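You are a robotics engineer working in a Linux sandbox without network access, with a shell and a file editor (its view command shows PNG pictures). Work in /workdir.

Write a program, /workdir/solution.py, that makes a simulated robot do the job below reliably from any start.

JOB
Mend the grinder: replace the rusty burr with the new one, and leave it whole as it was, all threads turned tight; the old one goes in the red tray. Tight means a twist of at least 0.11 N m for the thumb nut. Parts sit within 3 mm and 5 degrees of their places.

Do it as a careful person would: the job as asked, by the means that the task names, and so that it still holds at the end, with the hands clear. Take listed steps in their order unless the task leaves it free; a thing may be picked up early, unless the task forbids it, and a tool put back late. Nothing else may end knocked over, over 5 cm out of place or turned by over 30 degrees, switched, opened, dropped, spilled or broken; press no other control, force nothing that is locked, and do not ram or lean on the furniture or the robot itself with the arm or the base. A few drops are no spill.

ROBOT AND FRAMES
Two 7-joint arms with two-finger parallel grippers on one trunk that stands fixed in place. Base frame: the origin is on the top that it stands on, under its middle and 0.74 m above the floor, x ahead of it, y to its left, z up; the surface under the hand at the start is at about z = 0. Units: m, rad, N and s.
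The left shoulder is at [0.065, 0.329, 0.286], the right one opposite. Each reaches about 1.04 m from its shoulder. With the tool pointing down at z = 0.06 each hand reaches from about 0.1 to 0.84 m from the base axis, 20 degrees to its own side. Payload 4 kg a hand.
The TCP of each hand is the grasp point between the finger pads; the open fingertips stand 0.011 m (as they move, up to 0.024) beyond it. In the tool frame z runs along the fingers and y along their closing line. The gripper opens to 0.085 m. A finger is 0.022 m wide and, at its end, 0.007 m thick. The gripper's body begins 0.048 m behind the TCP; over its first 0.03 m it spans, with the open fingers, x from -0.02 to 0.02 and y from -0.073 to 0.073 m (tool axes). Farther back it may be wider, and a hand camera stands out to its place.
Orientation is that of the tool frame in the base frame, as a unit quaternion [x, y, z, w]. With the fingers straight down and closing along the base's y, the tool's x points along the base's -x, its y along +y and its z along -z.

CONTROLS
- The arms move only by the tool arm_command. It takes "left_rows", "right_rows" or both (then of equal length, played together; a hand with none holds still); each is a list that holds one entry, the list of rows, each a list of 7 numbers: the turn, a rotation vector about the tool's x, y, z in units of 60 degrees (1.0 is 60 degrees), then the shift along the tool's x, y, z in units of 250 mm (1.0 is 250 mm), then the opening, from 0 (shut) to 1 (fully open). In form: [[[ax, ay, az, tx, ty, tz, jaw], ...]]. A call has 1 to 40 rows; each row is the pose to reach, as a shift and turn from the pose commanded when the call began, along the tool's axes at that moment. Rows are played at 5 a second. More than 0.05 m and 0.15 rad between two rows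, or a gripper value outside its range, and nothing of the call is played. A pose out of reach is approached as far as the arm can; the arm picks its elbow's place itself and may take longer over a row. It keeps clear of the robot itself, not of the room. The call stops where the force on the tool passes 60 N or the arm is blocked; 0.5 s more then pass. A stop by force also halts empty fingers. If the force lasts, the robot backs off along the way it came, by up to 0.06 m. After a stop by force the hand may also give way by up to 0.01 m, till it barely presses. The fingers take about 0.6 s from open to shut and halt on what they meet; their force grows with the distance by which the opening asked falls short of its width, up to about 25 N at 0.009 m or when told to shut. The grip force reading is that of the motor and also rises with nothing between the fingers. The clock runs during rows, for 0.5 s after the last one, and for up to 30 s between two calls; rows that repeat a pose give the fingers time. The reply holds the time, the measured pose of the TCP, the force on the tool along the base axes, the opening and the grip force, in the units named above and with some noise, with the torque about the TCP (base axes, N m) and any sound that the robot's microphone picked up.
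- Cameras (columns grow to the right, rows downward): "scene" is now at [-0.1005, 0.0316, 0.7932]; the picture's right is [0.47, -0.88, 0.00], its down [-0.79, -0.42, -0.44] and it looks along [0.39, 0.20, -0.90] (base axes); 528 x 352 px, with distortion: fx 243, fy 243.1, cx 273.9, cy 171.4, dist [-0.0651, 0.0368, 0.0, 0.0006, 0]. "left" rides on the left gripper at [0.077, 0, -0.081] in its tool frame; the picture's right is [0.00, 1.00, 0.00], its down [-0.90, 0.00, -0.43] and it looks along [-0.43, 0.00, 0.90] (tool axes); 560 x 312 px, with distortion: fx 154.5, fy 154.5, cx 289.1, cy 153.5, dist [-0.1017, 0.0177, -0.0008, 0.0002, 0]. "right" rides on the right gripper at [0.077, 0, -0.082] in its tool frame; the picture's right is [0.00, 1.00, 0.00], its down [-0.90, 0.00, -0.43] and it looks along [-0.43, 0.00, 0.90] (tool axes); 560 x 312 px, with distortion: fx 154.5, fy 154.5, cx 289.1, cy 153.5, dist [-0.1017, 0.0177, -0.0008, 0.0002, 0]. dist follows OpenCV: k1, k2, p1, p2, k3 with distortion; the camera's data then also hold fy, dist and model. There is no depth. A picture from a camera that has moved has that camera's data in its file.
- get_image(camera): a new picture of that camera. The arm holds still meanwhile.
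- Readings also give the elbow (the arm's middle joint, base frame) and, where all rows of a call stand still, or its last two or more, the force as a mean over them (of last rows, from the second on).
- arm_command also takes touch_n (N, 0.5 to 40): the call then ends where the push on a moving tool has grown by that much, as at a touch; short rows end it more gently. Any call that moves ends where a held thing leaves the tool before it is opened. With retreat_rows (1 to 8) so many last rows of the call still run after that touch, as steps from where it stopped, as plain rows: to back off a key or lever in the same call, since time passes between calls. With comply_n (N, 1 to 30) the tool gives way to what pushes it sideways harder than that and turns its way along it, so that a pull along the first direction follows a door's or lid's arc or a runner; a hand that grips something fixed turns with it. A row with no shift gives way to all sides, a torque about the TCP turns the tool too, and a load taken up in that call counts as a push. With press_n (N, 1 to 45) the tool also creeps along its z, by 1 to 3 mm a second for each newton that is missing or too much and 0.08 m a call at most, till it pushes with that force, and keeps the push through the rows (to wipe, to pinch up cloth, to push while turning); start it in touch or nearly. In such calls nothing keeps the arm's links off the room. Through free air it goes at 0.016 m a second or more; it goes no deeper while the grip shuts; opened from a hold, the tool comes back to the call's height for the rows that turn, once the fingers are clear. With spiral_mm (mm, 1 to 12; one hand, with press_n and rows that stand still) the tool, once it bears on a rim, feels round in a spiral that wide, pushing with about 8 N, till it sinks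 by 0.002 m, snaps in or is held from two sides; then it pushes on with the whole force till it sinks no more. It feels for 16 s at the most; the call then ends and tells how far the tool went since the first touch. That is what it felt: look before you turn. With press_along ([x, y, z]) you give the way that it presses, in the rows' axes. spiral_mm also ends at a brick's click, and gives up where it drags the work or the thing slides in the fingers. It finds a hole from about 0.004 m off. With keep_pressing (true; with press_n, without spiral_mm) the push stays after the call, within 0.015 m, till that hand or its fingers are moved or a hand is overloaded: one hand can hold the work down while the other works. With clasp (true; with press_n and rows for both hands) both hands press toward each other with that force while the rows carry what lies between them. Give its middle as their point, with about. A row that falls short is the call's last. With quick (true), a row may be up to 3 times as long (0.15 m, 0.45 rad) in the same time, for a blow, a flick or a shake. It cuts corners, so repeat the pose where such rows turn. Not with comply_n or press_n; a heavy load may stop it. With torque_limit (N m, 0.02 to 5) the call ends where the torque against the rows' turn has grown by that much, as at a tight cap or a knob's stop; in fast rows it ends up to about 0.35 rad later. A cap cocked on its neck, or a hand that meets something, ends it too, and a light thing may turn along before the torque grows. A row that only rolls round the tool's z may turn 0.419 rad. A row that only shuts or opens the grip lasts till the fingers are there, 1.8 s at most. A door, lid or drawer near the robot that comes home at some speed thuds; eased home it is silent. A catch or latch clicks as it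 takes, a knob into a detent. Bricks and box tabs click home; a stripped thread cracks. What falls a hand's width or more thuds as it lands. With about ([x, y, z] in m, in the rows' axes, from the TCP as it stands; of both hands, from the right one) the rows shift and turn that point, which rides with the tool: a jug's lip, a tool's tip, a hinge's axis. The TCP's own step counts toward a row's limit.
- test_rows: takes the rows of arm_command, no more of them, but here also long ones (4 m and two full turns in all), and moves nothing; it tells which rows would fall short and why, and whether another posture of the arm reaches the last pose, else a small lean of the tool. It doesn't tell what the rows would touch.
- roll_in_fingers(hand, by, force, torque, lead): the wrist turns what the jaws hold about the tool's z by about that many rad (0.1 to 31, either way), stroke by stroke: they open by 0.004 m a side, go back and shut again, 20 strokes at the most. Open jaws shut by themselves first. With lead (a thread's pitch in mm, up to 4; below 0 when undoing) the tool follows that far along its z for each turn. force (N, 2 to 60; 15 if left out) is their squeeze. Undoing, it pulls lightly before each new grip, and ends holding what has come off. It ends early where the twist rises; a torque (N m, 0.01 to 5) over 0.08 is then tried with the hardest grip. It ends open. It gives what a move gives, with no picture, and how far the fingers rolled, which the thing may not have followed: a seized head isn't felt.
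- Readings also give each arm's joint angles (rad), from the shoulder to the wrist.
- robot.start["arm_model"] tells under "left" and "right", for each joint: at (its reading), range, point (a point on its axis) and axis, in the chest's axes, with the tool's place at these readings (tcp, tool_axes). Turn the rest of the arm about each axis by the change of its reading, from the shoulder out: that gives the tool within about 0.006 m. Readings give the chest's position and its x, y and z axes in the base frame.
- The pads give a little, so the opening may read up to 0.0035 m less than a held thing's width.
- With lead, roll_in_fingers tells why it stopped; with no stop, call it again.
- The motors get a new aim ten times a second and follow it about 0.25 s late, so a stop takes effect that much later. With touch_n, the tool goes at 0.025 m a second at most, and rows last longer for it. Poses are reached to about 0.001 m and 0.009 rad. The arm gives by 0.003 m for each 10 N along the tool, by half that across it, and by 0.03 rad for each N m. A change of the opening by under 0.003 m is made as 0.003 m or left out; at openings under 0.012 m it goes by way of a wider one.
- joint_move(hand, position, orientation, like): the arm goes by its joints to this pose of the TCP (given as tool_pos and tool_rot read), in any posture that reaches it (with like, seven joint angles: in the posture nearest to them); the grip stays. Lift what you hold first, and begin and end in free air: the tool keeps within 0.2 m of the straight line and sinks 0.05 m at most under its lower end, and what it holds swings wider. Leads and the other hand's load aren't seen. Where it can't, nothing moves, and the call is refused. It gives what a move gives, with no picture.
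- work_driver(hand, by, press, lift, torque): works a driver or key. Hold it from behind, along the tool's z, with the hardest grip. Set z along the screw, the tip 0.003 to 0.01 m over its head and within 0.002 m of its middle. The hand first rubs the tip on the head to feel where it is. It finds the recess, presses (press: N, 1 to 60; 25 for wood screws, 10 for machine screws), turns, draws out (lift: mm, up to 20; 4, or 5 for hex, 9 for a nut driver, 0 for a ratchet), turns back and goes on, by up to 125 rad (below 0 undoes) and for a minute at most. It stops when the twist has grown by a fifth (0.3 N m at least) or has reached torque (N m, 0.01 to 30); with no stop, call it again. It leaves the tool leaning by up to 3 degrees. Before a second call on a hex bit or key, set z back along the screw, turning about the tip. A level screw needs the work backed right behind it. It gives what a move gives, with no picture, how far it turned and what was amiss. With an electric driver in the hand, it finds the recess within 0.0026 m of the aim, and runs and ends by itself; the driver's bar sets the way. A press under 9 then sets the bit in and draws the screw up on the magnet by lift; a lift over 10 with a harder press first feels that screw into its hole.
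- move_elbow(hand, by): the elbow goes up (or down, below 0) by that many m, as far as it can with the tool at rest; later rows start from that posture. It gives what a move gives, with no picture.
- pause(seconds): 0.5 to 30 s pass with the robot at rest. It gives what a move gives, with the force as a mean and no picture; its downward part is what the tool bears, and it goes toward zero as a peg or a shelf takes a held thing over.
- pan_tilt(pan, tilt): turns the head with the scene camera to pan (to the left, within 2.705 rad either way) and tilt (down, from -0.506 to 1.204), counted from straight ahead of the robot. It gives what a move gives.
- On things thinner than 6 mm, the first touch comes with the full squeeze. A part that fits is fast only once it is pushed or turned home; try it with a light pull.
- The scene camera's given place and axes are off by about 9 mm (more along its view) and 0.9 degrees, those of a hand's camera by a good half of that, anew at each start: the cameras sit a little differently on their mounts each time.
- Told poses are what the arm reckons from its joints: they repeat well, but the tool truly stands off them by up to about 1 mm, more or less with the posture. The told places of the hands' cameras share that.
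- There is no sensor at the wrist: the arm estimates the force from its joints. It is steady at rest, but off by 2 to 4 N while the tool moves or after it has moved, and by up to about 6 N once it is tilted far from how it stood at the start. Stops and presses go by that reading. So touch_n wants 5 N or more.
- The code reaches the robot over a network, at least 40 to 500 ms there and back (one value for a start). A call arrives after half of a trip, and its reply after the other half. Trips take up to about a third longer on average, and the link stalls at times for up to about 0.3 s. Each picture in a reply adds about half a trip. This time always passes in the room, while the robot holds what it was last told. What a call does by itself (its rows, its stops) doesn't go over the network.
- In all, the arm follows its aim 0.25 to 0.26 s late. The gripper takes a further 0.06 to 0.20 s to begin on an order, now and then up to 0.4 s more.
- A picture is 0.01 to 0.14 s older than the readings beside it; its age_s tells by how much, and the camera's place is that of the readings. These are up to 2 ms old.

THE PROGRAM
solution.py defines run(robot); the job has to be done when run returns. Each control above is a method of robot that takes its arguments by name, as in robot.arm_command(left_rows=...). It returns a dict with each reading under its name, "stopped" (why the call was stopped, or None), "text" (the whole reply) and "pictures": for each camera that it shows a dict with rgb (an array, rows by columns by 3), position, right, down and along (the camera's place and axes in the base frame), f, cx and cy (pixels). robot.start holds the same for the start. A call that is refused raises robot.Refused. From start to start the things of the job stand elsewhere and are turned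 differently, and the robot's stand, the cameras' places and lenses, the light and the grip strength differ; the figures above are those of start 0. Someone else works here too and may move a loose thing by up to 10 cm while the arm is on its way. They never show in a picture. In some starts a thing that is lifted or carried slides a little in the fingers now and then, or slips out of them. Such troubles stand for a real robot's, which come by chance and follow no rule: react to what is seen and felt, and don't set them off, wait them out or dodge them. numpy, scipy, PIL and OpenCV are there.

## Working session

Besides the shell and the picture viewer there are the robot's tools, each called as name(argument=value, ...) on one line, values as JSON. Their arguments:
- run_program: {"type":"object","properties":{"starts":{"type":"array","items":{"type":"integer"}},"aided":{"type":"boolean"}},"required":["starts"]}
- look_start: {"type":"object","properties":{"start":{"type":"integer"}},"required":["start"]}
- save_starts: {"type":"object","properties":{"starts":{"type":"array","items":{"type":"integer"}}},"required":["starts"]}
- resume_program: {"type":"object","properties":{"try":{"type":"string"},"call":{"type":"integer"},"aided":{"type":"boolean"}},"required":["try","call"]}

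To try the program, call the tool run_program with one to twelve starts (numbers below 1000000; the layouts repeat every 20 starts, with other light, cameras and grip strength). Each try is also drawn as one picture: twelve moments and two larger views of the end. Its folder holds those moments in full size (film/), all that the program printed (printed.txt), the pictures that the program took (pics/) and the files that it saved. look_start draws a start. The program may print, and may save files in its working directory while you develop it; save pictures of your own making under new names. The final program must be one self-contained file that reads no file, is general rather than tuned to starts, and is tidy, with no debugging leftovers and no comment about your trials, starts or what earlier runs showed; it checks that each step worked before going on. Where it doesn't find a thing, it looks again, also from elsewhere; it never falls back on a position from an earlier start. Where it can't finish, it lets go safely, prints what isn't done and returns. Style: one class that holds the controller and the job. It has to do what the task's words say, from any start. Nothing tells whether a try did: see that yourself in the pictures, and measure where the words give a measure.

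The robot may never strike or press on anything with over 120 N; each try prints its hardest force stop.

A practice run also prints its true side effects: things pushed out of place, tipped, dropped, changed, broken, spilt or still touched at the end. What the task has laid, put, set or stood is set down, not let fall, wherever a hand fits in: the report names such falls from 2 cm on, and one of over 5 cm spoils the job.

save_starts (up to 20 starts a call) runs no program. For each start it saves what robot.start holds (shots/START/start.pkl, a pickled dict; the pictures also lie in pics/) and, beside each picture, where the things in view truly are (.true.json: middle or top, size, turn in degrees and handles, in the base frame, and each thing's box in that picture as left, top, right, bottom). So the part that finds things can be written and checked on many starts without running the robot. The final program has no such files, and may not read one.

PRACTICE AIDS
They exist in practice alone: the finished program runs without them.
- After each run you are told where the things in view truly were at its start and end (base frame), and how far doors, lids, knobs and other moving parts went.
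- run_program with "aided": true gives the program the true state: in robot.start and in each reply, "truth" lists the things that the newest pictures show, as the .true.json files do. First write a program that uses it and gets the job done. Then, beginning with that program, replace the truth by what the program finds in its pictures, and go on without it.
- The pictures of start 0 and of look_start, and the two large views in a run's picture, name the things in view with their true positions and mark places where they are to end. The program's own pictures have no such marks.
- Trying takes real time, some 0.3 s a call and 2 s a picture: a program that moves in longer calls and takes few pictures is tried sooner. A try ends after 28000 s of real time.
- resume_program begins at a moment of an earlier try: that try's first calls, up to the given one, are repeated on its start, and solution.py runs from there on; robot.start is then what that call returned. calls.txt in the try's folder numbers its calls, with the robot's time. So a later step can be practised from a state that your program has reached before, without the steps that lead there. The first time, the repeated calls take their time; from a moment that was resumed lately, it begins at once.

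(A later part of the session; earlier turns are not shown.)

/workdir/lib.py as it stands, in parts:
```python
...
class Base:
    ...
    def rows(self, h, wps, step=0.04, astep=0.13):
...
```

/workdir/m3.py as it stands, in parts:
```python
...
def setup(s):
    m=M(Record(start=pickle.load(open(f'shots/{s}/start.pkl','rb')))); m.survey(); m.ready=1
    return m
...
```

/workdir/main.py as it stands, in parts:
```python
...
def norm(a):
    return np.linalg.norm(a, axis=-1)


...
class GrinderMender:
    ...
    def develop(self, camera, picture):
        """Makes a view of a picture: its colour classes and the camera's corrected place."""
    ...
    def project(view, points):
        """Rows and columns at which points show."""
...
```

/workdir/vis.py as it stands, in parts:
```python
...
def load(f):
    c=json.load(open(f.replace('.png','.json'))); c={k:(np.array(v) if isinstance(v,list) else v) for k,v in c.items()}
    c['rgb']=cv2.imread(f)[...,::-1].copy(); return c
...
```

run_program(starts=[84,85,86,87,88,89,90,91,92,93,94,95], aided=true)

```text
start 84: the program ran to its end; ended at 659 s after 345 calls; force stops 0; side effects: none; picture: runs/040_start84/film.png
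truly, at the start (base frame, m): coffee grinder middle [0.168, -0.088, 0.079], turned -104.0 degrees; grounds drawer middle [0.148, -0.083, 0.031], turned -104.0 degrees; new burr middle [0.31, -0.364, 0.022], turned 31.0 degrees; mill hopper middle [0.168, -0.088, 0.097], turned -104.0 degrees; hopper cover middle [0.168, -0.088, 0.125], turned -104.0 degrees; mill crank middle [0.158, -0.129, 0.153], turned -104.0 degrees; thumb nut middle [0.168, -0.088, 0.157], turned -104.0 degrees; scrap tray top [0.211, 0.281, 0.004], turned -105.0 degrees; mill leaflet middle [0.614, -0.063, 0.133], turned -106.0 degrees; spares tray middle [0.31, -0.364, 0.006], turned -59.0 degrees
truly, at the end (base frame, m): coffee grinder middle [0.168, -0.088, 0.079], turned -103.0 degrees; grounds drawer middle [0.148, -0.083, 0.031], turned -103.0 degrees; new burr middle [0.167, -0.088, 0.08], turned 93.0 degrees; hopper cover middle [0.168, -0.087, 0.124], turned -172.0 degrees; mill crank middle [0.157, -0.129, 0.153], turned -105.0 degrees; thumb nut middle [0.168, -0.088, 0.157], turned -44.0 degrees; rusty burr middle [0.215, 0.28, 0.022], turned -117.0 degrees; scrap tray top [0.211, 0.281, 0.004], turned -105.0 degrees; spares tray middle [0.31, -0.364, 0.006], turned -59.0 degrees
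The grinder is mended.
 658.7 end; cpu 17 right

start 85: the program ran to its end; ended at 794 s after 352 calls; force stops 0; side effects: none; picture: runs/040_start85/film.png
truly, at the start (base frame, m): coffee grinder middle [0.216, -0.001, 0.079], turned -63.0 degrees; grounds drawer middle [0.198, -0.01, 0.031], turned -63.0 degrees; new burr middle [0.245, -0.29, 0.022], turned 32.0 degrees; mill hopper middle [0.216, -0.001, 0.097], turned -63.0 degrees; hopper cover middle [0.216, -0.001, 0.125], turned -63.0 degrees; mill crank middle [0.235, -0.039, 0.153], turned -63.0 degrees; thumb nut middle [0.216, -0.001, 0.157], turned -63.0 degrees; scrap tray top [0.281, 0.295, 0.004], turned -66.0 degrees; mill leaflet middle [0.567, -0.054, 0.133], turned -102.0 degrees; red tray middle [0.281, 0.295, 0.013], turned -66.0 degrees; spares tray middle [0.245, -0.29, 0.006], turned -58.0 degrees
truly, at the end (base frame, m): coffee grinder middle [0.216, 0.0, 0.079], turned -64.0 degrees; grounds drawer middle [0.198, -0.009, 0.031], turned -64.0 degrees; mill hopper middle [0.215, 0.001, 0.097], turned -15.0 degrees; hopper cover middle [0.216, 0.0, 0.124], turned 51.0 degrees; mill crank middle [0.234, -0.039, 0.153], turned -65.0 degrees; thumb nut middle [0.216, 0.0, 0.157], turned 77.0 degrees; rusty burr middle [0.282, 0.292, 0.022], turned 144.0 degrees; scrap tray top [0.281, 0.295, 0.004], turned -66.0 degrees; mill leaflet middle [0.567, -0.054, 0.133], turned -102.0 degrees; spares tray middle [0.245, -0.29, 0.006], turned -58.0 degrees; red tray middle [0.281, 0.295, 0.013], turned -66.0 degrees
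the hopper has left the fingers; looking for it
The grinder is mended.
 794.0 end; cpu 21 left

start 86: the program ran to its end; ended at 583 s after 316 calls; force stops 0; side effects: none; picture: runs/040_start86/film.png
truly, at the start (base frame, m): coffee grinder middle [0.46, 0.224, 0.079], turned 176.0 degrees; grounds drawer middle [0.462, 0.244, 0.031], turned 176.0 degrees; new burr middle [0.15, 0.093, 0.022], turned -120.0 degrees; mill hopper middle [0.46, 0.224, 0.097], turned 176.0 degrees; hopper cover middle [0.46, 0.224, 0.125], turned 176.0 degrees; mill crank middle [0.418, 0.227, 0.153], turned 176.0 degrees; thumb nut middle [0.46, 0.224, 0.157], turned 176.0 degrees; scrap tray top [0.786, 0.077, 0.004], turned -176.0 degrees; mill leaflet middle [0.412, -0.19, 0.133], turned 160.0 degrees
truly, at the end (base frame, m): coffee grinder middle [0.46, 0.224, 0.079], turned 176.0 degrees; grounds drawer middle [0.462, 0.244, 0.031], turned 176.0 degrees; mill hopper middle [0.459, 0.224, 0.097], turned -173.0 degrees; hopper cover middle [0.46, 0.225, 0.124], turned -150.0 degrees; mill crank middle [0.418, 0.228, 0.153], turned 174.0 degrees; thumb nut middle [0.46, 0.224, 0.157], turned -168.0 degrees; rusty burr middle [0.786, 0.077, 0.022], turned -177.0 degrees; scrap tray top [0.787, 0.077, 0.004], turned -176.0 degrees; spares tray middle [0.15, 0.093, 0.006], turned 150.0 degrees
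The grinder is mended.
 583.1 end; cpu 17 left

start 87: the program ran to its end; ended at 636 s after 324 calls; force stops 0; side effects: none; picture: runs/040_start87/film.png
truly, at the start (base frame, m): coffee grinder middle [0.565, 0.106, 0.079], turned 152.0 degrees; new burr middle [0.199, 0.071, 0.022], turned -86.0 degrees; mill hopper middle [0.565, 0.106, 0.097], turned 152.0 degrees; hopper cover middle [0.565, 0.106, 0.125], turned 152.0 degrees; mill crank middle [0.527, 0.126, 0.153], turned 152.0 degrees; thumb nut middle [0.565, 0.106, 0.157], turned 152.0 degrees; scrap tray top [0.742, 0.108, 0.004], turned 176.0 degrees; mill leaflet middle [0.533, -0.199, 0.133], turned 170.0 degrees; spares tray middle [0.199, 0.071, 0.006], turned -176.0 degrees
truly, at the end (base frame, m): coffee grinder middle [0.565, 0.106, 0.079], turned 152.0 degrees; grounds drawer middle [0.574, 0.124, 0.031], turned 152.0 degrees; mill hopper middle [0.564, 0.105, 0.097], turned 129.0 degrees; hopper cover middle [0.565, 0.106, 0.124], turned 153.0 degrees; mill crank middle [0.528, 0.127, 0.153], turned 150.0 degrees; thumb nut middle [0.565, 0.106, 0.157], turned 157.0 degrees; rusty burr middle [0.743, 0.108, 0.022], turned 172.0 degrees; scrap tray top [0.743, 0.108, 0.004], turned 176.0 degrees; red tray middle [0.743, 0.108, 0.013], turned 176.0 degrees; mill leaflet middle [0.533, -0.199, 0.133], turned 170.0 degrees
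The grinder is mended.
 635.6 end; cpu 17 left

start 88: the program ran to its end; ended at 667 s after 327 calls; force stops 0; side effects: none; picture: runs/040_start88/film.png
truly, at the start (base frame, m): coffee grinder middle [0.373, -0.087, 0.079], turned -144.0 degrees; grounds drawer middle [0.361, -0.07, 0.031], turned -144.0 degrees; new burr middle [0.247, -0.315, 0.022], turned 36.0 degrees; mill hopper middle [0.373, -0.087, 0.097], turned -144.0 degrees; hopper cover middle [0.373, -0.087, 0.125], turned -144.0 degrees; mill crank middle [0.339, -0.112, 0.153], turned -144.0 degrees; thumb nut middle [0.373, -0.087, 0.157], turned -144.0 degrees; scrap tray top [0.344, 0.286, 0.004], turned -112.0 degrees; mill leaflet middle [0.624, 0.019, 0.133], turned -102.0 degrees; spares tray middle [0.247, -0.315, 0.006], turned -54.0 degrees
truly, at the end (base frame, m): coffee grinder middle [0.373, -0.087, 0.079], turned -144.0 degrees; grounds drawer middle [0.362, -0.07, 0.031], turned -144.0 degrees; mill hopper middle [0.373, -0.087, 0.097], turned -63.0 degrees; hopper cover middle [0.373, -0.087, 0.124], turned 176.0 degrees; mill crank middle [0.339, -0.111, 0.153], turned -145.0 degrees; thumb nut middle [0.373, -0.087, 0.157], turned -148.0 degrees; rusty burr middle [0.344, 0.284, 0.022], turned 27.0 degrees; scrap tray top [0.344, 0.286, 0.004], turned -112.0 degrees; mill leaflet middle [0.624, 0.019, 0.133], turned -102.0 degrees; spares tray middle [0.247, -0.315, 0.006], turned -54.0 degrees
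The grinder is mended.
 666.9 end; cpu 20 left

start 89: the program ran to its end; ended at 694 s after 329 calls; force stops 0; side effects: none; picture: runs/040_start89/film.png
truly, at the start (base frame, m): coffee grinder middle [0.517, 0.111, 0.079], turned -173.0 degrees; grounds drawer middle [0.515, 0.131, 0.031], turned -173.0 degrees; new burr middle [0.214, 0.047, 0.022], turned -120.0 degrees; mill hopper middle [0.517, 0.111, 0.097], turned -173.0 degrees; hopper cover middle [0.517, 0.111, 0.125], turned -173.0 degrees; mill crank middle [0.475, 0.106, 0.153], turned -173.0 degrees; thumb nut middle [0.517, 0.111, 0.157], turned -173.0 degrees; scrap tray top [0.713, 0.121, 0.004], turned 146.0 degrees; mill leaflet middle [0.583, -0.195, 0.133], turned -175.0 degrees; spares tray middle [0.214, 0.047, 0.006], turned 150.0 degrees
truly, at the end (base frame, m): coffee grinder middle [0.517, 0.111, 0.079], turned -173.0 degrees; grounds drawer middle [0.515, 0.131, 0.031], turned -173.0 degrees; mill hopper middle [0.517, 0.111, 0.097], turned -175.0 degrees; hopper cover middle [0.518, 0.111, 0.124], turned -150.0 degrees; mill crank middle [0.475, 0.107, 0.153], turned -175.0 degrees; thumb nut middle [0.517, 0.111, 0.157], turned 148.0 degrees; rusty burr middle [0.713, 0.119, 0.022], turned 174.0 degrees; scrap tray top [0.713, 0.121, 0.004], turned 146.0 degrees; red tray middle [0.713, 0.121, 0.013], turned 146.0 degrees; mill leaflet middle [0.583, -0.195, 0.133], turned -175.0 degrees; spares tray middle [0.214, 0.047, 0.006], turned 150.0 degrees
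The grinder is mended.
 694.0 end; cpu 17 left

start 90: the program ran to its end; ended at 842 s after 412 calls; force stops 0; side effects: none; picture: runs/040_start90/film.png
truly, at the start (base frame, m): coffee grinder middle [0.348, -0.088, 0.079], turned -114.0 degrees; grounds drawer middle [0.329, -0.08, 0.031], turned -114.0 degrees; new burr middle [0.309, -0.305, 0.022], turned 23.0 degrees; mill hopper middle [0.348, -0.088, 0.097], turned -114.0 degrees; hopper cover middle [0.348, -0.088, 0.125], turned -114.0 degrees; mill crank middle [0.331, -0.127, 0.153], turned -114.0 degrees; thumb nut middle [0.348, -0.088, 0.157], turned -114.0 degrees; scrap tray top [0.326, 0.28, 0.004], turned -78.0 degrees; mill leaflet middle [0.608, -0.021, 0.133], turned -82.0 degrees; red tray middle [0.326, 0.28, 0.013], turned -78.0 degrees; spares tray middle [0.309, -0.305, 0.006], turned -67.0 degrees
truly, at the end (base frame, m): coffee grinder middle [0.348, -0.088, 0.079], turned -114.0 degrees; grounds drawer middle [0.329, -0.08, 0.031], turned -114.0 degrees; mill hopper middle [0.348, -0.089, 0.097], turned -173.0 degrees; hopper cover middle [0.348, -0.088, 0.124], turned -148.0 degrees; mill crank middle [0.33, -0.127, 0.153], turned -115.0 degrees; thumb nut middle [0.348, -0.088, 0.157], turned -139.0 degrees; rusty burr middle [0.327, 0.278, 0.022], turned -173.0 degrees; scrap tray top [0.326, 0.28, 0.004], turned -78.0 degrees; mill leaflet middle [0.608, -0.021, 0.133], turned -82.0 degrees; spares tray middle [0.309, -0.305, 0.006], turned -67.0 degrees
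the thumb nut has left the fingers; looking for it
the thumb nut has left the fingers; looking for it
the rusty burr has left the fingers; looking for it
the hopper has left the fingers; looking for it
The grinder is mended.
 842.3 end; cpu 30 left

start 91: the program ran to its end; ended at 594 s after 317 calls; force stops 0; side effects: none; picture: runs/040_start91/film.png
truly, at the start (base frame, m): coffee grinder middle [0.161, -0.037, 0.079], turned -64.0 degrees; grounds drawer middle [0.143, -0.046, 0.031], turned -64.0 degrees; new burr middle [0.259, -0.334, 0.022], turned 4.0 degrees; mill hopper middle [0.161, -0.037, 0.097], turned -64.0 degrees; hopper cover middle [0.161, -0.037, 0.125], turned -64.0 degrees; mill crank middle [0.18, -0.075, 0.153], turned -64.0 degrees; thumb nut middle [0.161, -0.037, 0.157], turned -64.0 degrees; scrap tray top [0.213, 0.236, 0.004], turned -117.0 degrees; spares tray middle [0.259, -0.334, 0.006], turned -86.0 degrees; mill leaflet middle [0.604, -0.079, 0.133], turned -102.0 degrees
truly, at the end (base frame, m): coffee grinder middle [0.161, -0.035, 0.079], turned -63.0 degrees; grounds drawer middle [0.143, -0.044, 0.031], turned -63.0 degrees; mill hopper middle [0.161, -0.035, 0.097], turned -62.0 degrees; hopper cover middle [0.162, -0.035, 0.124], turned -99.0 degrees; mill crank middle [0.18, -0.073, 0.153], turned -65.0 degrees; thumb nut middle [0.161, -0.035, 0.157], turned 55.0 degrees; rusty burr middle [0.212, 0.237, 0.022], turned -68.0 degrees; scrap tray top [0.213, 0.236, 0.004], turned -117.0 degrees; red tray middle [0.213, 0.236, 0.013], turned -117.0 degrees; spares tray middle [0.259, -0.334, 0.006], turned -86.0 degrees
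The grinder is mended.
 593.6 end; cpu 18 left

start 92: the program ran to its end; ended at 685 s after 329 calls; force stops 0; side effects: none; picture: runs/040_start92/film.png
truly, at the start (base frame, m): coffee grinder middle [0.372, -0.058, 0.079], turned -101.0 degrees; grounds drawer middle [0.352, -0.054, 0.031], turned -101.0 degrees; new burr middle [0.279, -0.377, 0.022], turned -28.0 degrees; mill hopper middle [0.372, -0.058, 0.097], turned -101.0 degrees; hopper cover middle [0.372, -0.058, 0.125], turned -101.0 degrees; mill crank middle [0.364, -0.1, 0.153], turned -101.0 degrees; thumb nut middle [0.372, -0.058, 0.157], turned -101.0 degrees; scrap tray top [0.228, 0.24, 0.004], turned -80.0 degrees; mill leaflet middle [0.588, -0.181, 0.133], turned -85.0 degrees; red tray middle [0.228, 0.24, 0.013], turned -80.0 degrees
truly, at the end (base frame, m): coffee grinder middle [0.371, -0.058, 0.079], turned -101.0 degrees; grounds drawer middle [0.351, -0.054, 0.031], turned -101.0 degrees; new burr middle [0.371, -0.058, 0.08], turned -10.0 degrees; mill hopper middle [0.372, -0.058, 0.097], turned -79.0 degrees; hopper cover middle [0.37, -0.058, 0.124], turned -146.0 degrees; mill crank middle [0.362, -0.1, 0.153], turned -102.0 degrees; thumb nut middle [0.371, -0.058, 0.157], turned 118.0 degrees; rusty burr middle [0.23, 0.24, 0.022], turned -71.0 degrees; scrap tray top [0.228, 0.24, 0.004], turned -80.0 degrees; mill leaflet middle [0.588, -0.181, 0.133], turned -85.0 degrees; red tray middle [0.228, 0.24, 0.013], turned -80.0 degrees; spares tray middle [0.279, -0.377, 0.006], turned -118.0 degrees
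The grinder is mended.
 684.6 end; cpu 17 right

start 93: the program ran to its end; ended at 639 s after 328 calls; force stops 0; side effects: none; picture: runs/040_start93/film.png
truly, at the start (base frame, m): coffee grinder middle [0.252, -0.04, 0.079], turned -57.0 degrees; grounds drawer middle [0.235, -0.051, 0.031], turned -57.0 degrees; new burr middle [0.279, -0.286, 0.022], turned 23.0 degrees; mill hopper middle [0.252, -0.04, 0.097], turned -57.0 degrees; hopper cover middle [0.252, -0.04, 0.125], turned -57.0 degrees; mill crank middle [0.275, -0.076, 0.153], turned -57.0 degrees; thumb nut middle [0.252, -0.04, 0.157], turned -57.0 degrees; scrap tray top [0.289, 0.302, 0.004], turned -110.0 degrees; mill leaflet middle [0.5, 0.185, 0.133], turned -94.0 degrees; spares tray middle [0.279, -0.286, 0.006], turned -67.0 degrees; red tray middle [0.289, 0.302, 0.013], turned -110.0 degrees
truly, at the end (base frame, m): coffee grinder middle [0.252, -0.04, 0.079], turned -57.0 degrees; grounds drawer middle [0.235, -0.051, 0.031], turned -57.0 degrees; new burr middle [0.252, -0.041, 0.08], turned 34.0 degrees; mill hopper middle [0.252, -0.04, 0.097], turned -56.0 degrees; hopper cover middle [0.252, -0.04, 0.124], turned -136.0 degrees; mill crank middle [0.275, -0.075, 0.153], turned -57.0 degrees; thumb nut middle [0.252, -0.04, 0.157], turned -23.0 degrees; rusty burr middle [0.289, 0.301, 0.022], turned -64.0 degrees; scrap tray top [0.29, 0.302, 0.004], turned -110.0 degrees; spares tray middle [0.279, -0.286, 0.006], turned -67.0 degrees; mill leaflet middle [0.5, 0.185, 0.133], turned -94.0 degrees
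The grinder is mended.
 639.1 end; cpu 18 right

start 94: the program ran to its end; ended at 782 s after 337 calls; force stops 0; side effects: none; picture: runs/040_start94/film.png
truly, at the start (base frame, m): coffee grinder middle [0.088, 0.143, 0.079], turned -101.0 degrees; grounds drawer middle [0.068, 0.147, 0.031], turned -101.0 degrees; new burr middle [0.276, -0.219, 0.022], turned 10.0 degrees; mill hopper middle [0.088, 0.143, 0.097], turned -101.0 degrees; hopper cover middle [0.088, 0.143, 0.125], turned -101.0 degrees; mill crank middle [0.079, 0.101, 0.153], turned -101.0 degrees; thumb nut middle [0.088, 0.143, 0.157], turned -101.0 degrees; scrap tray top [0.308, 0.339, 0.004], turned -123.0 degrees; mill leaflet middle [0.537, -0.002, 0.133], turned -73.0 degrees; red tray middle [0.308, 0.339, 0.013], turned -123.0 degrees
truly, at the end (base frame, m): coffee grinder middle [0.087, 0.142, 0.079], turned -101.0 degrees; grounds drawer middle [0.067, 0.146, 0.031], turned -101.0 degrees; new burr middle [0.087, 0.142, 0.08], turned 35.0 degrees; mill hopper middle [0.087, 0.14, 0.097], turned -144.0 degrees; hopper cover middle [0.088, 0.142, 0.124], turned -77.0 degrees; mill crank middle [0.079, 0.1, 0.153], turned -102.0 degrees; thumb nut middle [0.087, 0.142, 0.157], turned 64.0 degrees; rusty burr middle [0.31, 0.338, 0.022], turned -143.0 degrees; scrap tray top [0.308, 0.339, 0.004], turned -123.0 degrees; red tray middle [0.308, 0.339, 0.013], turned -123.0 degrees
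The grinder is mended.
 781.5 end; cpu 18 right

start 95: the program ran to its end; ended at 764 s after 355 calls; force stops 0; side effects: none; picture: runs/040_start95/film.png
truly, at the start (base frame, m): coffee grinder middle [0.192, -0.001, 0.079], turned -138.0 degrees; grounds drawer middle [0.178, 0.014, 0.031], turned -138.0 degrees; new burr middle [0.24, -0.407, 0.022], turned 0.0 degrees; mill hopper middle [0.192, -0.001, 0.097], turned -138.0 degrees; hopper cover middle [0.192, -0.001, 0.125], turned -138.0 degrees; mill crank middle [0.16, -0.03, 0.153], turned -138.0 degrees; thumb nut middle [0.192, -0.001, 0.157], turned -138.0 degrees; scrap tray top [0.231, 0.245, 0.004], turned -119.0 degrees; mill leaflet middle [0.47, -0.219, 0.133], turned -98.0 degrees; red tray middle [0.231, 0.245, 0.013], turned -119.0 degrees; spares tray middle [0.24, -0.407, 0.006], turned -90.0 degrees
truly, at the end (base frame, m): coffee grinder middle [0.193, -0.001, 0.079], turned -138.0 degrees; grounds drawer middle [0.179, 0.014, 0.031], turned -138.0 degrees; mill hopper middle [0.193, 0.0, 0.097], turned -80.0 degrees; hopper cover middle [0.193, 0.0, 0.124], turned -114.0 degrees; mill crank middle [0.162, -0.029, 0.153], turned -138.0 degrees; thumb nut middle [0.193, -0.001, 0.157], turned -167.0 degrees; rusty burr middle [0.232, 0.246, 0.022], turned 67.0 degrees; scrap tray top [0.231, 0.245, 0.004], turned -119.0 degrees; red tray middle [0.231, 0.245, 0.013], turned -119.0 degrees; mill leaflet middle [0.47, -0.219, 0.133], turned -98.0 degrees
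The grinder is mended.
 764.1 end; cpu 29 left
```

```bash
cd /workdir && diff main_v7.py main.py; awk 'length>112{print FILENAME": "FNR": "length}' main.py; python3 -m pyflakes main.py 2>&1 | head
```

```text
116a117,118
> CRANK_MARKS = [(circle(0.004, 0.146, x=0.06), GREY), (circle(0.008, 0.16, x=0.084), RUST)]
> KNOB_TOP = (circle(0.003, 0.033, x=0.082), RUST)  # hidden by the arm of a crank that is upside down
159c161
<          cross={180: [(0.084, 0.025, 0.024)]}),
---
>          cross={74: [(0, 0.006, 0.017)], 147: [(0, 0.006, 0.022)], 180: [(0.084, 0.025, 0.024)]}),
173c175,176
<          pinches=[(0.0432, 0.048, 0.005, 0, 70), (-0.0432, 0.048, 0.005, 0, 70), (0, 0.001, 0.056, 80, 210)]),
---
>          pinches=[(0.0432, 0.048, 0.005, 0, 70), (-0.0432, 0.048, 0.005, 0, 70),
>                   (0, 0.001, 0.056, 80, 210)]),
518a522,523
>             if part is self.crank and not rest.tilt:
>                 rest.score *= 0.6 + 0.4 * self.share(view, KNOB_TOP, rest.pose, rest.z)
735,736c740,744
<     def free_spot(self, part):
<         """A bare place between the hand and the grinder to lay a part, and the heading to do it with."""
---
>     def free_spot(self, part, sequel=lambda pose: 0.0):
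>         """A bare place between the hand and the grinder to lay a part, and the heading to do it with.
> 
>         The effort of a sequel to laying it with some pose counts too.
>         """
754,755c762,764
<         best = np.unravel_index(efforts.argmin(), efforts.shape)
<         return np.r_[feet[best], yaws[best] - part.turn], yaws[best]
---
>         poses = np.dstack([feet, yaws - part.turn]).reshape(-1, 3)
>         best = min(np.argsort(efforts, None)[:1200:40], key=lambda k: efforts.flat[k] + sequel(poses[k]))
>         return poses[best], yaws.flat[best]
767c776,777
<         with which to set the part down. Those that shut along the axis of its tilt can tip it up."""
---
>         with which to set the part down. Those that shut along the axis of its tilt can tip it up.
>         Beside a wall, grips that are askew or off the middle are among them."""
774,775c784,786
<         ways += [(*cross, turn, lean, math.inf) for cross, turn, lean in itertools.product(
<             part.cross.get(round(math.degrees(tilt)), []), (0, math.pi), (0.0, 0.4))]
---
>         leeway = np.arange(-2, 3) if len(self.snags) else np.zeros(1)
>         ways += [(*cross, turn + skew, lean, math.inf) for cross, turn, skew, lean in itertools.product(
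>             part.cross.get(round(math.degrees(tilt)), []), (0, math.pi), 0.3 * leeway, (0.0, 0.4))]
777,778c788,789
<         for yaw, (x, z, width, turn, lean, back) in itertools.product(
<                 part.pose[2] + np.radians(range(0, 360, 20) if is_round else [0]), ways):
---
>         for yaw, shift, (x, z, width, turn, lean, back) in itertools.product(
>                 part.pose[2] + np.radians(range(0, 360, 20) if is_round else [0]), 0.0025 * leeway[::2], ways):
780c791,792
<             grip = np.r_[self.laid(part, rest, np.array([x, 0, z])), easy + wrap(yaw + turn - easy), lean]
---
>             grip = np.r_[self.laid(part, rest, np.array([x, 0, z])) + shift * heading(yaw + turn),
>                          easy + wrap(yaw + turn - easy), lean]
788c800
<                       + self.snagging(grip, width + 0.02)
---
>                       + self.snagging(grip, width + 0.02) + 150 * abs(shift) + 3 * abs(wrap(turn, math.pi / 2))
791c803
<                 yield Record(effort=effort, before=before, grip=grip, width=width, turn=turn,
---
>                 yield Record(effort=effort, before=before, grip=grip, width=width, turn=turn, tipped=tipped,
1103c1115
<             self.share(view, self.crank.marks[2], way, self.crank.seat) for view in views))
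---
>             math.prod(self.share(view, mark, way) for mark in CRANK_MARKS) for view in views))
1114c1126,1127
<         return pose if quality > 0.4 else None
---
>         upright = part is not self.crank or self.share(view, KNOB_TOP, pose, z) > 0.6
>         return pose if quality > 0.4 and upright else None
1154a1168,1181
>     def hangs_on_spindle(self, part):
>         """Looks whether the hopper has dropped over the spindle, and notes how it leans on the ring burr."""
>         rim, score = self.search(self.locate_mill(part)[1], part.marks, self.mill, 0.08, span=0.04)
>         away = rim[:2] - self.mill[:2]
>         if score < 0.65:
>             return False
>         if norm(away) < 0.005 and not any(norm(miss[:2] - rim[:2]) < 0.06 for miss in self.misses):
>             part.pose, part.z, part.tilt = None, part.seat, 0.0
>         else:
>             part.tilt = np.clip(norm(away) / 0.045, 0.1, 0.37)
>             part.pose = np.r_[self.mill[:2] + 0.55 * away, math.atan2(away[1], away[0]) + math.pi / 2]
>             part.z = 0.08 - 0.028 * math.sin(part.tilt)
>         return True
> 
1264a1292,1300
> 
>         def lay_at(pose):
>             yaw = pose[2] - pinch.turn
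>             part.pose, part.z = np.r_[pose[:2] - part.middle * heading(yaw)[:2], yaw], 0.0
> 
>         def next_effort(pose):
>             lay_at(pose)
>             return min((other.effort for other in self.pinches(part)), default=4 * AWKWARD)
> 
1266c1302,1303
<             spot, yaw = self.free_spot(load)
---
>             self.snags = self.snags[:0]
>             spot, yaw = self.free_spot(load) if pinch.tipped else self.free_spot(load, next_effort)
1272,1273c1309
<             yaw = load.pose[2] - pinch.turn
<             part.pose = np.r_[load.pose[:2] - part.middle * heading(yaw)[:2], yaw]
---
>             lay_at(load.pose)
1300c1336
<                 if lost:
---
>                 if lost and not (part is self.hopper and self.hangs_on_spindle(part)):
1521c1557
<         The rusty burr doesn't show against the box, so it is felt for.
---
>         The rusty burr doesn't show against the box, so it is felt for. The hopper may hang askew.
1524c1560
<         seen = self.shows_on_mill(part) and part is not self.rusty
---
>         seen = part not in (self.rusty, self.hopper) and self.shows_on_mill(part)
python3.13: No module named pyflakes
```

```bash
cd /workdir && cp main.py solution.py && grep -n -i -E "truth|start[0-9]|trial|debug|open\(|print\(" solution.py
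```

```text
1546:                print(f"{loss}; looking for it")
1601:            print("The grinder is mended.")
1603:            print(f"Stopped: {trouble}. Not done: {'; '.join(step[0] for step in steps)}.")
```

run_program(starts=[112,113,114,115,116,117,118,119,120,121,122,129])

```text
start 112: the program ran to its end; ended at 587 s after 311 calls; force stops 0; side effects: none; picture: runs/041_start112/film.png
truly, at the start (base frame, m): coffee grinder middle [0.372, -0.058, 0.079], turned -101.0 degrees; grounds drawer middle [0.352, -0.054, 0.031], turned -101.0 degrees; new burr middle [0.279, -0.377, 0.022], turned -28.0 degrees; mill hopper middle [0.372, -0.058, 0.097], turned -101.0 degrees; hopper cover middle [0.372, -0.058, 0.125], turned -101.0 degrees; mill crank middle [0.364, -0.1, 0.153], turned -101.0 degrees; thumb nut middle [0.372, -0.058, 0.157], turned -101.0 degrees; scrap tray top [0.228, 0.24, 0.004], turned -80.0 degrees; mill leaflet middle [0.588, -0.181, 0.133], turned -85.0 degrees; spares tray middle [0.279, -0.377, 0.006], turned -118.0 degrees
truly, at the end (base frame, m): coffee grinder middle [0.371, -0.057, 0.079], turned -100.0 degrees; grounds drawer middle [0.352, -0.054, 0.031], turned -100.0 degrees; new burr middle [0.372, -0.058, 0.08], turned -8.0 degrees; mill hopper middle [0.371, -0.058, 0.097], turned -96.0 degrees; hopper cover middle [0.371, -0.058, 0.124], turned -130.0 degrees; mill crank middle [0.363, -0.099, 0.153], turned -102.0 degrees; thumb nut middle [0.371, -0.057, 0.157], turned -81.0 degrees; rusty burr middle [0.23, 0.242, 0.022], turned -68.0 degrees; scrap tray top [0.228, 0.24, 0.004], turned -80.0 degrees; mill leaflet middle [0.588, -0.181, 0.133], turned -85.0 degrees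; red tray middle [0.228, 0.24, 0.013], turned -80.0 degrees; spares tray middle [0.279, -0.377, 0.006], turned -118.0 degrees
The grinder is mended.

start 113: the program ran to its end; ended at 674 s after 319 calls; force stops 0; side effects: none; picture: runs/041_start113/film.png
truly, at the start (base frame, m): coffee grinder middle [0.252, -0.04, 0.079], turned -57.0 degrees; grounds drawer middle [0.235, -0.051, 0.031], turned -57.0 degrees; new burr middle [0.279, -0.286, 0.022], turned 23.0 degrees; mill hopper middle [0.252, -0.04, 0.097], turned -57.0 degrees; hopper cover middle [0.252, -0.04, 0.125], turned -57.0 degrees; mill crank middle [0.275, -0.076, 0.153], turned -57.0 degrees; thumb nut middle [0.252, -0.04, 0.157], turned -57.0 degrees; scrap tray top [0.289, 0.302, 0.004], turned -110.0 degrees; mill leaflet middle [0.5, 0.185, 0.133], turned -94.0 degrees; spares tray middle [0.279, -0.286, 0.006], turned -67.0 degrees; red tray middle [0.289, 0.302, 0.013], turned -110.0 degrees
truly, at the end (base frame, m): coffee grinder middle [0.251, -0.041, 0.079], turned -56.0 degrees; grounds drawer middle [0.234, -0.052, 0.031], turned -56.0 degrees; new burr middle [0.251, -0.04, 0.08], turned 32.0 degrees; mill hopper middle [0.251, -0.041, 0.097], turned -56.0 degrees; hopper cover middle [0.251, -0.041, 0.124], turned -133.0 degrees; mill crank middle [0.275, -0.076, 0.153], turned -57.0 degrees; thumb nut middle [0.251, -0.041, 0.157], turned -21.0 degrees; rusty burr middle [0.291, 0.302, 0.022], turned -64.0 degrees; scrap tray top [0.289, 0.302, 0.004], turned -110.0 degrees; spares tray middle [0.279, -0.286, 0.006], turned -67.0 degrees; mill leaflet middle [0.5, 0.185, 0.133], turned -94.0 degrees
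The grinder is mended.

start 114: the program ran to its end; ended at 624 s after 319 calls; force stops 0; side effects: none; picture: runs/041_start114/film.png
truly, at the start (base frame, m): coffee grinder middle [0.088, 0.143, 0.079], turned -101.0 degrees; grounds drawer middle [0.068, 0.147, 0.031], turned -101.0 degrees; new burr middle [0.276, -0.219, 0.022], turned 10.0 degrees; mill hopper middle [0.088, 0.143, 0.097], turned -101.0 degrees; hopper cover middle [0.088, 0.143, 0.125], turned -101.0 degrees; mill crank middle [0.079, 0.101, 0.153], turned -101.0 degrees; thumb nut middle [0.088, 0.143, 0.157], turned -101.0 degrees; scrap tray top [0.308, 0.339, 0.004], turned -123.0 degrees; mill leaflet middle [0.537, -0.002, 0.133], turned -73.0 degrees; red tray middle [0.308, 0.339, 0.013], turned -123.0 degrees
truly, at the end (base frame, m): coffee grinder middle [0.088, 0.143, 0.079], turned -101.0 degrees; grounds drawer middle [0.068, 0.147, 0.031], turned -101.0 degrees; new burr middle [0.087, 0.142, 0.08], turned 35.0 degrees; mill hopper middle [0.087, 0.143, 0.097], turned -77.0 degrees; hopper cover middle [0.088, 0.143, 0.124], turned -146.0 degrees; mill crank middle [0.08, 0.101, 0.153], turned -101.0 degrees; thumb nut middle [0.088, 0.143, 0.157], turned 66.0 degrees; rusty burr middle [0.31, 0.337, 0.022], turned -141.0 degrees; scrap tray top [0.308, 0.339, 0.004], turned -123.0 degrees; red tray middle [0.308, 0.339, 0.013], turned -123.0 degrees
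The grinder is mended.

start 115: the program ran to its end; ended at 786 s after 370 calls; force stops 0; side effects: none; picture: runs/041_start115/film.png
truly, at the start (base frame, m): coffee grinder middle [0.192, -0.001, 0.079], turned -138.0 degrees; grounds drawer middle [0.178, 0.014, 0.031], turned -138.0 degrees; new burr middle [0.24, -0.407, 0.022], turned 0.0 degrees; mill hopper middle [0.192, -0.001, 0.097], turned -138.0 degrees; hopper cover middle [0.192, -0.001, 0.125], turned -138.0 degrees; mill crank middle [0.16, -0.03, 0.153], turned -138.0 degrees; thumb nut middle [0.192, -0.001, 0.157], turned -138.0 degrees; scrap tray top [0.231, 0.245, 0.004], turned -119.0 degrees; mill leaflet middle [0.47, -0.219, 0.133], turned -98.0 degrees; spares tray middle [0.24, -0.407, 0.006], turned -90.0 degrees; red tray middle [0.231, 0.245, 0.013], turned -119.0 degrees
truly, at the end (base frame, m): coffee grinder middle [0.192, -0.001, 0.079], turned -137.0 degrees; grounds drawer middle [0.178, 0.013, 0.031], turned -137.0 degrees; hopper cover middle [0.193, -0.001, 0.124], turned -111.0 degrees; mill crank middle [0.161, -0.03, 0.153], turned -138.0 degrees; thumb nut middle [0.192, -0.001, 0.157], turned -61.0 degrees; rusty burr middle [0.231, 0.243, 0.022], turned 65.0 degrees; scrap tray top [0.231, 0.245, 0.004], turned -119.0 degrees; red tray middle [0.231, 0.245, 0.013], turned -119.0 degrees; mill leaflet middle [0.47, -0.219, 0.133], turned -98.0 degrees
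the new burr has left the fingers; looking for it
the new burr has left the fingers; looking for it
The grinder is mended.

start 116: the program ran to its end; ended at 953 s after 459 calls; force stops 0; side effects: none; picture: runs/041_start116/film.png
truly, at the start (base frame, m): coffee grinder middle [0.266, 0.324, 0.079], turned -143.0 degrees; grounds drawer middle [0.254, 0.341, 0.031], turned -143.0 degrees; new burr middle [0.292, 0.023, 0.022], turned -17.0 degrees; mill hopper middle [0.266, 0.324, 0.097], turned -143.0 degrees; hopper cover middle [0.266, 0.324, 0.125], turned -143.0 degrees; mill crank middle [0.232, 0.299, 0.153], turned -143.0 degrees; thumb nut middle [0.266, 0.324, 0.157], turned -143.0 degrees; scrap tray top [0.195, 0.587, 0.004], turned -114.0 degrees; spares tray middle [0.292, 0.023, 0.006], turned -107.0 degrees; mill leaflet middle [0.575, 0.207, 0.133], turned -93.0 degrees; red tray middle [0.195, 0.587, 0.013], turned -114.0 degrees
truly, at the end (base frame, m): coffee grinder middle [0.267, 0.324, 0.079], turned -142.0 degrees; grounds drawer middle [0.254, 0.34, 0.031], turned -142.0 degrees; mill hopper middle [0.266, 0.323, 0.097], turned -166.0 degrees; hopper cover middle [0.267, 0.324, 0.124], turned -74.0 degrees; mill crank middle [0.233, 0.298, 0.153], turned -142.0 degrees; thumb nut middle [0.267, 0.324, 0.157], turned -19.0 degrees; rusty burr middle [0.2, 0.584, 0.022], turned -72.0 degrees; mill leaflet middle [0.575, 0.207, 0.133], turned -93.0 degrees; red tray middle [0.195, 0.587, 0.013], turned -114.0 degrees; spares tray middle [0.292, 0.023, 0.006], turned -107.0 degrees
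the thumb nut has left the fingers; looking for it
the rusty burr has left the fingers; looking for it
The grinder is mended.

start 117: the program ran to its end; ended at 631 s after 318 calls; force stops 0; side effects: none; picture: runs/041_start117/film.png
truly, at the start (base frame, m): coffee grinder middle [0.48, 0.006, 0.079], turned -32.0 degrees; grounds drawer middle [0.469, -0.011, 0.031], turned -32.0 degrees; new burr middle [0.692, -0.103, 0.022], turned 103.0 degrees; mill hopper middle [0.48, 0.006, 0.097], turned -32.0 degrees; hopper cover middle [0.48, 0.006, 0.125], turned -32.0 degrees; mill crank middle [0.516, -0.016, 0.153], turned -32.0 degrees; thumb nut middle [0.48, 0.006, 0.157], turned -32.0 degrees; scrap tray top [0.143, -0.115, 0.004], turned -16.0 degrees; mill leaflet middle [0.522, 0.265, 0.133], turned 0.0 degrees; red tray middle [0.143, -0.115, 0.013], turned -16.0 degrees
truly, at the end (base frame, m): coffee grinder middle [0.48, 0.006, 0.079], turned -32.0 degrees; grounds drawer middle [0.469, -0.011, 0.031], turned -32.0 degrees; new burr middle [0.48, 0.005, 0.08], turned 111.0 degrees; mill hopper middle [0.48, 0.006, 0.097], turned -33.0 degrees; hopper cover middle [0.479, 0.005, 0.124], turned -86.0 degrees; mill crank middle [0.515, -0.017, 0.153], turned -33.0 degrees; thumb nut middle [0.48, 0.006, 0.157], turned -92.0 degrees; rusty burr middle [0.148, -0.115, 0.022], turned 148.0 degrees; scrap tray top [0.143, -0.115, 0.004], turned -16.0 degrees; mill leaflet middle [0.522, 0.265, 0.133], turned 0.0 degrees; spares tray middle [0.692, -0.103, 0.006], turned 13.0 degrees
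The grinder is mended.

start 118: the program ran to its end; ended at 671 s after 354 calls; force stops 0; side effects: none; picture: runs/041_start118/film.png
truly, at the start (base frame, m): coffee grinder middle [0.367, -0.07, 0.079], turned -144.0 degrees; grounds drawer middle [0.355, -0.053, 0.031], turned -144.0 degrees; new burr middle [0.272, -0.293, 0.022], turned 7.0 degrees; mill hopper middle [0.367, -0.07, 0.097], turned -144.0 degrees; hopper cover middle [0.367, -0.069, 0.125], turned -144.0 degrees; mill crank middle [0.332, -0.094, 0.153], turned -144.0 degrees; thumb nut middle [0.367, -0.07, 0.157], turned -144.0 degrees; scrap tray top [0.228, 0.299, 0.004], turned -123.0 degrees; mill leaflet middle [0.652, -0.025, 0.133], turned -85.0 degrees; spares tray middle [0.272, -0.293, 0.006], turned -83.0 degrees; red tray middle [0.228, 0.299, 0.013], turned -123.0 degrees
truly, at the end (base frame, m): coffee grinder middle [0.366, -0.07, 0.079], turned -144.0 degrees; grounds drawer middle [0.355, -0.053, 0.031], turned -144.0 degrees; new burr middle [0.366, -0.069, 0.08], turned 2.0 degrees; mill hopper middle [0.367, -0.07, 0.097], turned 160.0 degrees; hopper cover middle [0.366, -0.069, 0.124], turned -107.0 degrees; mill crank middle [0.332, -0.094, 0.153], turned -146.0 degrees; thumb nut middle [0.366, -0.07, 0.157], turned -63.0 degrees; rusty burr middle [0.231, 0.298, 0.022], turned -28.0 degrees; scrap tray top [0.228, 0.299, 0.004], turned -123.0 degrees; mill leaflet middle [0.652, -0.025, 0.133], turned -85.0 degrees; spares tray middle [0.272, -0.293, 0.006], turned -83.0 degrees
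the cover has left the fingers; looking for it
The grinder is mended.

start 119: the program ran to its end; ended at 670 s after 336 calls; force stops 0; side effects: none; picture: runs/041_start119/film.png
truly, at the start (base frame, m): coffee grinder middle [0.445, 0.155, 0.079], turned -149.0 degrees; grounds drawer middle [0.435, 0.172, 0.031], turned -149.0 degrees; new burr middle [0.145, -0.006, 0.022], turned -105.0 degrees; mill hopper middle [0.445, 0.155, 0.097], turned -149.0 degrees; hopper cover middle [0.445, 0.155, 0.125], turned -149.0 degrees; mill crank middle [0.409, 0.133, 0.153], turned -149.0 degrees; thumb nut middle [0.445, 0.155, 0.157], turned -149.0 degrees; scrap tray top [0.685, 0.061, 0.004], turned -151.0 degrees; mill leaflet middle [0.516, -0.272, 0.133], turned -169.0 degrees
truly, at the end (base frame, m): coffee grinder middle [0.445, 0.155, 0.079], turned -149.0 degrees; grounds drawer middle [0.435, 0.172, 0.031], turned -149.0 degrees; mill hopper middle [0.445, 0.156, 0.097], turned -68.0 degrees; hopper cover middle [0.446, 0.155, 0.124], turned -140.0 degrees; mill crank middle [0.409, 0.133, 0.153], turned -150.0 degrees; thumb nut middle [0.445, 0.155, 0.157], turned 51.0 degrees; rusty burr middle [0.686, 0.062, 0.022], turned -135.0 degrees; scrap tray top [0.685, 0.06, 0.004], turned -151.0 degrees; red tray middle [0.685, 0.06, 0.013], turned -151.0 degrees
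The grinder is mended.

start 120: the program ran to its end; ended at 746 s after 364 calls; force stops 0; side effects: none; picture: runs/041_start120/film.png
truly, at the start (base frame, m): coffee grinder middle [0.252, 0.264, 0.079], turned -124.0 degrees; grounds drawer middle [0.235, 0.276, 0.031], turned -124.0 degrees; new burr middle [0.223, -0.188, 0.022], turned 2.0 degrees; mill hopper middle [0.252, 0.264, 0.097], turned -124.0 degrees; hopper cover middle [0.252, 0.264, 0.125], turned -124.0 degrees; mill crank middle [0.228, 0.229, 0.153], turned -124.0 degrees; thumb nut middle [0.252, 0.264, 0.157], turned -124.0 degrees; scrap tray top [0.259, 0.473, 0.004], turned -109.0 degrees; red tray middle [0.259, 0.473, 0.013], turned -109.0 degrees; mill leaflet middle [0.526, 0.274, 0.133], turned -71.0 degrees; spares tray middle [0.223, -0.188, 0.006], turned -88.0 degrees
truly, at the end (base frame, m): coffee grinder middle [0.252, 0.264, 0.079], turned -124.0 degrees; grounds drawer middle [0.235, 0.275, 0.031], turned -124.0 degrees; new burr middle [0.252, 0.263, 0.08], turned 117.0 degrees; mill hopper middle [0.252, 0.264, 0.097], turned -150.0 degrees; hopper cover middle [0.251, 0.264, 0.124], turned -112.0 degrees; mill crank middle [0.228, 0.229, 0.153], turned -124.0 degrees; thumb nut middle [0.252, 0.264, 0.157], turned -24.0 degrees; rusty burr middle [0.262, 0.474, 0.022], turned -154.0 degrees; scrap tray top [0.259, 0.473, 0.004], turned -109.0 degrees; mill leaflet middle [0.526, 0.274, 0.133], turned -71.0 degrees; red tray middle [0.259, 0.473, 0.013], turned -109.0 degrees
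the new burr has left the fingers; looking for it
The grinder is mended.

start 121: the program ran to its end; ended at 726 s after 354 calls; force stops 0; side effects: none; picture: runs/041_start121/film.png
truly, at the start (base frame, m): coffee grinder middle [0.555, 0.092, 0.079], turned -160.0 degrees; grounds drawer middle [0.548, 0.111, 0.031], turned -160.0 degrees; new burr middle [0.225, 0.065, 0.022], turned -58.0 degrees; mill hopper middle [0.555, 0.092, 0.097], turned -160.0 degrees; hopper cover middle [0.555, 0.092, 0.125], turned -160.0 degrees; mill crank middle [0.515, 0.077, 0.153], turned -160.0 degrees; thumb nut middle [0.555, 0.092, 0.157], turned -160.0 degrees; scrap tray top [0.806, 0.065, 0.004], turned -153.0 degrees; mill leaflet middle [0.565, -0.266, 0.133], turned -162.0 degrees; spares tray middle [0.225, 0.065, 0.006], turned -148.0 degrees
truly, at the end (base frame, m): coffee grinder middle [0.554, 0.093, 0.079], turned -160.0 degrees; grounds drawer middle [0.547, 0.112, 0.031], turned -160.0 degrees; mill hopper middle [0.554, 0.092, 0.097], turned 91.0 degrees; hopper cover middle [0.554, 0.093, 0.124], turned -160.0 degrees; mill crank middle [0.514, 0.079, 0.153], turned -162.0 degrees; thumb nut middle [0.554, 0.093, 0.157], turned 36.0 degrees; rusty burr middle [0.804, 0.064, 0.022], turned -116.0 degrees; scrap tray top [0.806, 0.065, 0.004], turned -153.0 degrees; red tray middle [0.806, 0.065, 0.013], turned -153.0 degrees; mill leaflet middle [0.565, -0.266, 0.133], turned -162.0 degrees; spares tray middle [0.225, 0.065, 0.006], turned -148.0 degrees
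the hopper has left the fingers; looking for it
The grinder is mended.

start 122: the program ran to its end; ended at 764 s after 323 calls; force stops 0; side effects: none; picture: runs/041_start122/film.png
truly, at the start (base frame, m): coffee grinder middle [0.249, -0.029, 0.079], turned -113.0 degrees; grounds drawer middle [0.23, -0.021, 0.031], turned -113.0 degrees; new burr middle [0.325, -0.266, 0.022], turned -6.0 degrees; mill hopper middle [0.249, -0.029, 0.097], turned -113.0 degrees; hopper cover middle [0.249, -0.029, 0.125], turned -113.0 degrees; mill crank middle [0.232, -0.068, 0.153], turned -113.0 degrees; thumb nut middle [0.249, -0.029, 0.157], turned -113.0 degrees; scrap tray top [0.33, 0.306, 0.004], turned -112.0 degrees; mill leaflet middle [0.581, 0.087, 0.133], turned -91.0 degrees; red tray middle [0.33, 0.306, 0.013], turned -112.0 degrees; spares tray middle [0.325, -0.266, 0.006], turned -96.0 degrees
truly, at the end (base frame, m): coffee grinder middle [0.249, -0.029, 0.079], turned -112.0 degrees; grounds drawer middle [0.23, -0.021, 0.031], turned -112.0 degrees; mill hopper middle [0.249, -0.03, 0.097], turned -12.0 degrees; hopper cover middle [0.249, -0.029, 0.124], turned -35.0 degrees; mill crank middle [0.233, -0.068, 0.153], turned -113.0 degrees; thumb nut middle [0.249, -0.029, 0.157], turned -145.0 degrees; rusty burr middle [0.331, 0.303, 0.022], turned 2.0 degrees; scrap tray top [0.33, 0.306, 0.004], turned -112.0 degrees; spares tray middle [0.325, -0.266, 0.006], turned -96.0 degrees; mill leaflet middle [0.581, 0.087, 0.133], turned -91.0 degrees
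The grinder is mended.

start 129: the program ran to its end; ended at 620 s after 328 calls; force stops 0; side effects: none; picture: runs/041_start129/film.png
truly, at the start (base frame, m): coffee grinder middle [0.517, 0.111, 0.079], turned -173.0 degrees; grounds drawer middle [0.515, 0.131, 0.031], turned -173.0 degrees; new burr middle [0.214, 0.047, 0.022], turned -120.0 degrees; mill hopper middle [0.517, 0.111, 0.097], turned -173.0 degrees; hopper cover middle [0.517, 0.111, 0.125], turned -173.0 degrees; mill crank middle [0.475, 0.106, 0.153], turned -173.0 degrees; thumb nut middle [0.517, 0.111, 0.157], turned -173.0 degrees; scrap tray top [0.713, 0.121, 0.004], turned 146.0 degrees; mill leaflet middle [0.583, -0.195, 0.133], turned -175.0 degrees; spares tray middle [0.214, 0.047, 0.006], turned 150.0 degrees
truly, at the end (base frame, m): coffee grinder middle [0.517, 0.111, 0.079], turned -173.0 degrees; grounds drawer middle [0.515, 0.131, 0.031], turned -173.0 degrees; mill hopper middle [0.517, 0.112, 0.097], turned 119.0 degrees; hopper cover middle [0.518, 0.112, 0.124], turned 164.0 degrees; mill crank middle [0.475, 0.106, 0.153], turned -174.0 degrees; thumb nut middle [0.517, 0.111, 0.157], turned 149.0 degrees; rusty burr middle [0.711, 0.122, 0.022], turned -142.0 degrees; scrap tray top [0.713, 0.121, 0.004], turned 146.0 degrees; red tray middle [0.713, 0.121, 0.013], turned 146.0 degrees; mill leaflet middle [0.583, -0.195, 0.133], turned -175.0 degrees; spares tray middle [0.214, 0.047, 0.006], turned 150.0 degrees
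The grinder is mended.
```

```bash
cd /workdir && cat > m10.py <<'EOF'
from m3 import *
import glob
m=setup(0); rows=[]
MILL={115:(0.192,-0.001),116:(0.267,0.324),119:(0.445,0.155),121:(0.554,0.093),122:(0.249,-0.029),129:(0.517,0.111)}
for s,c in MILL.items():
    crops=[]
    for f in sorted([f for f in glob.glob(f'runs/041_start{s}/pics/*.png') if '/000_' not in f and 'scene' not in f],key=lambda f:int(f.split('/')[-1].split('_')[0])):
        v=m.develop(f.split('_')[-1][:-4],load(f))
        if norm(v.eye[:2]-c)<0.02:
            y,x=m.project(v,np.r_[c,0.09]).astype(int)
            crops.append(cv2.resize(np.pad(v.rgb,((45,45),(45,45),(0,0)))[y:y+90,x:x+90],(110,110),interpolation=cv2.INTER_CUBIC))
    rows.append(np.hstack(crops[-12:]))
cv2.imwrite('s.png',np.vstack(rows)[...,::-1].clip(0,255).astype(np.uint8))
EOF
python3 m10.py; grep -h "roll_in_fingers" runs/041_start115/calls.txt | tail -2 | cut -c1-250; cmp main.py solution.py && echo same
```

```text
353 758.8 s roll_in_fingers
354 770.7 s roll_in_fingers
same
```

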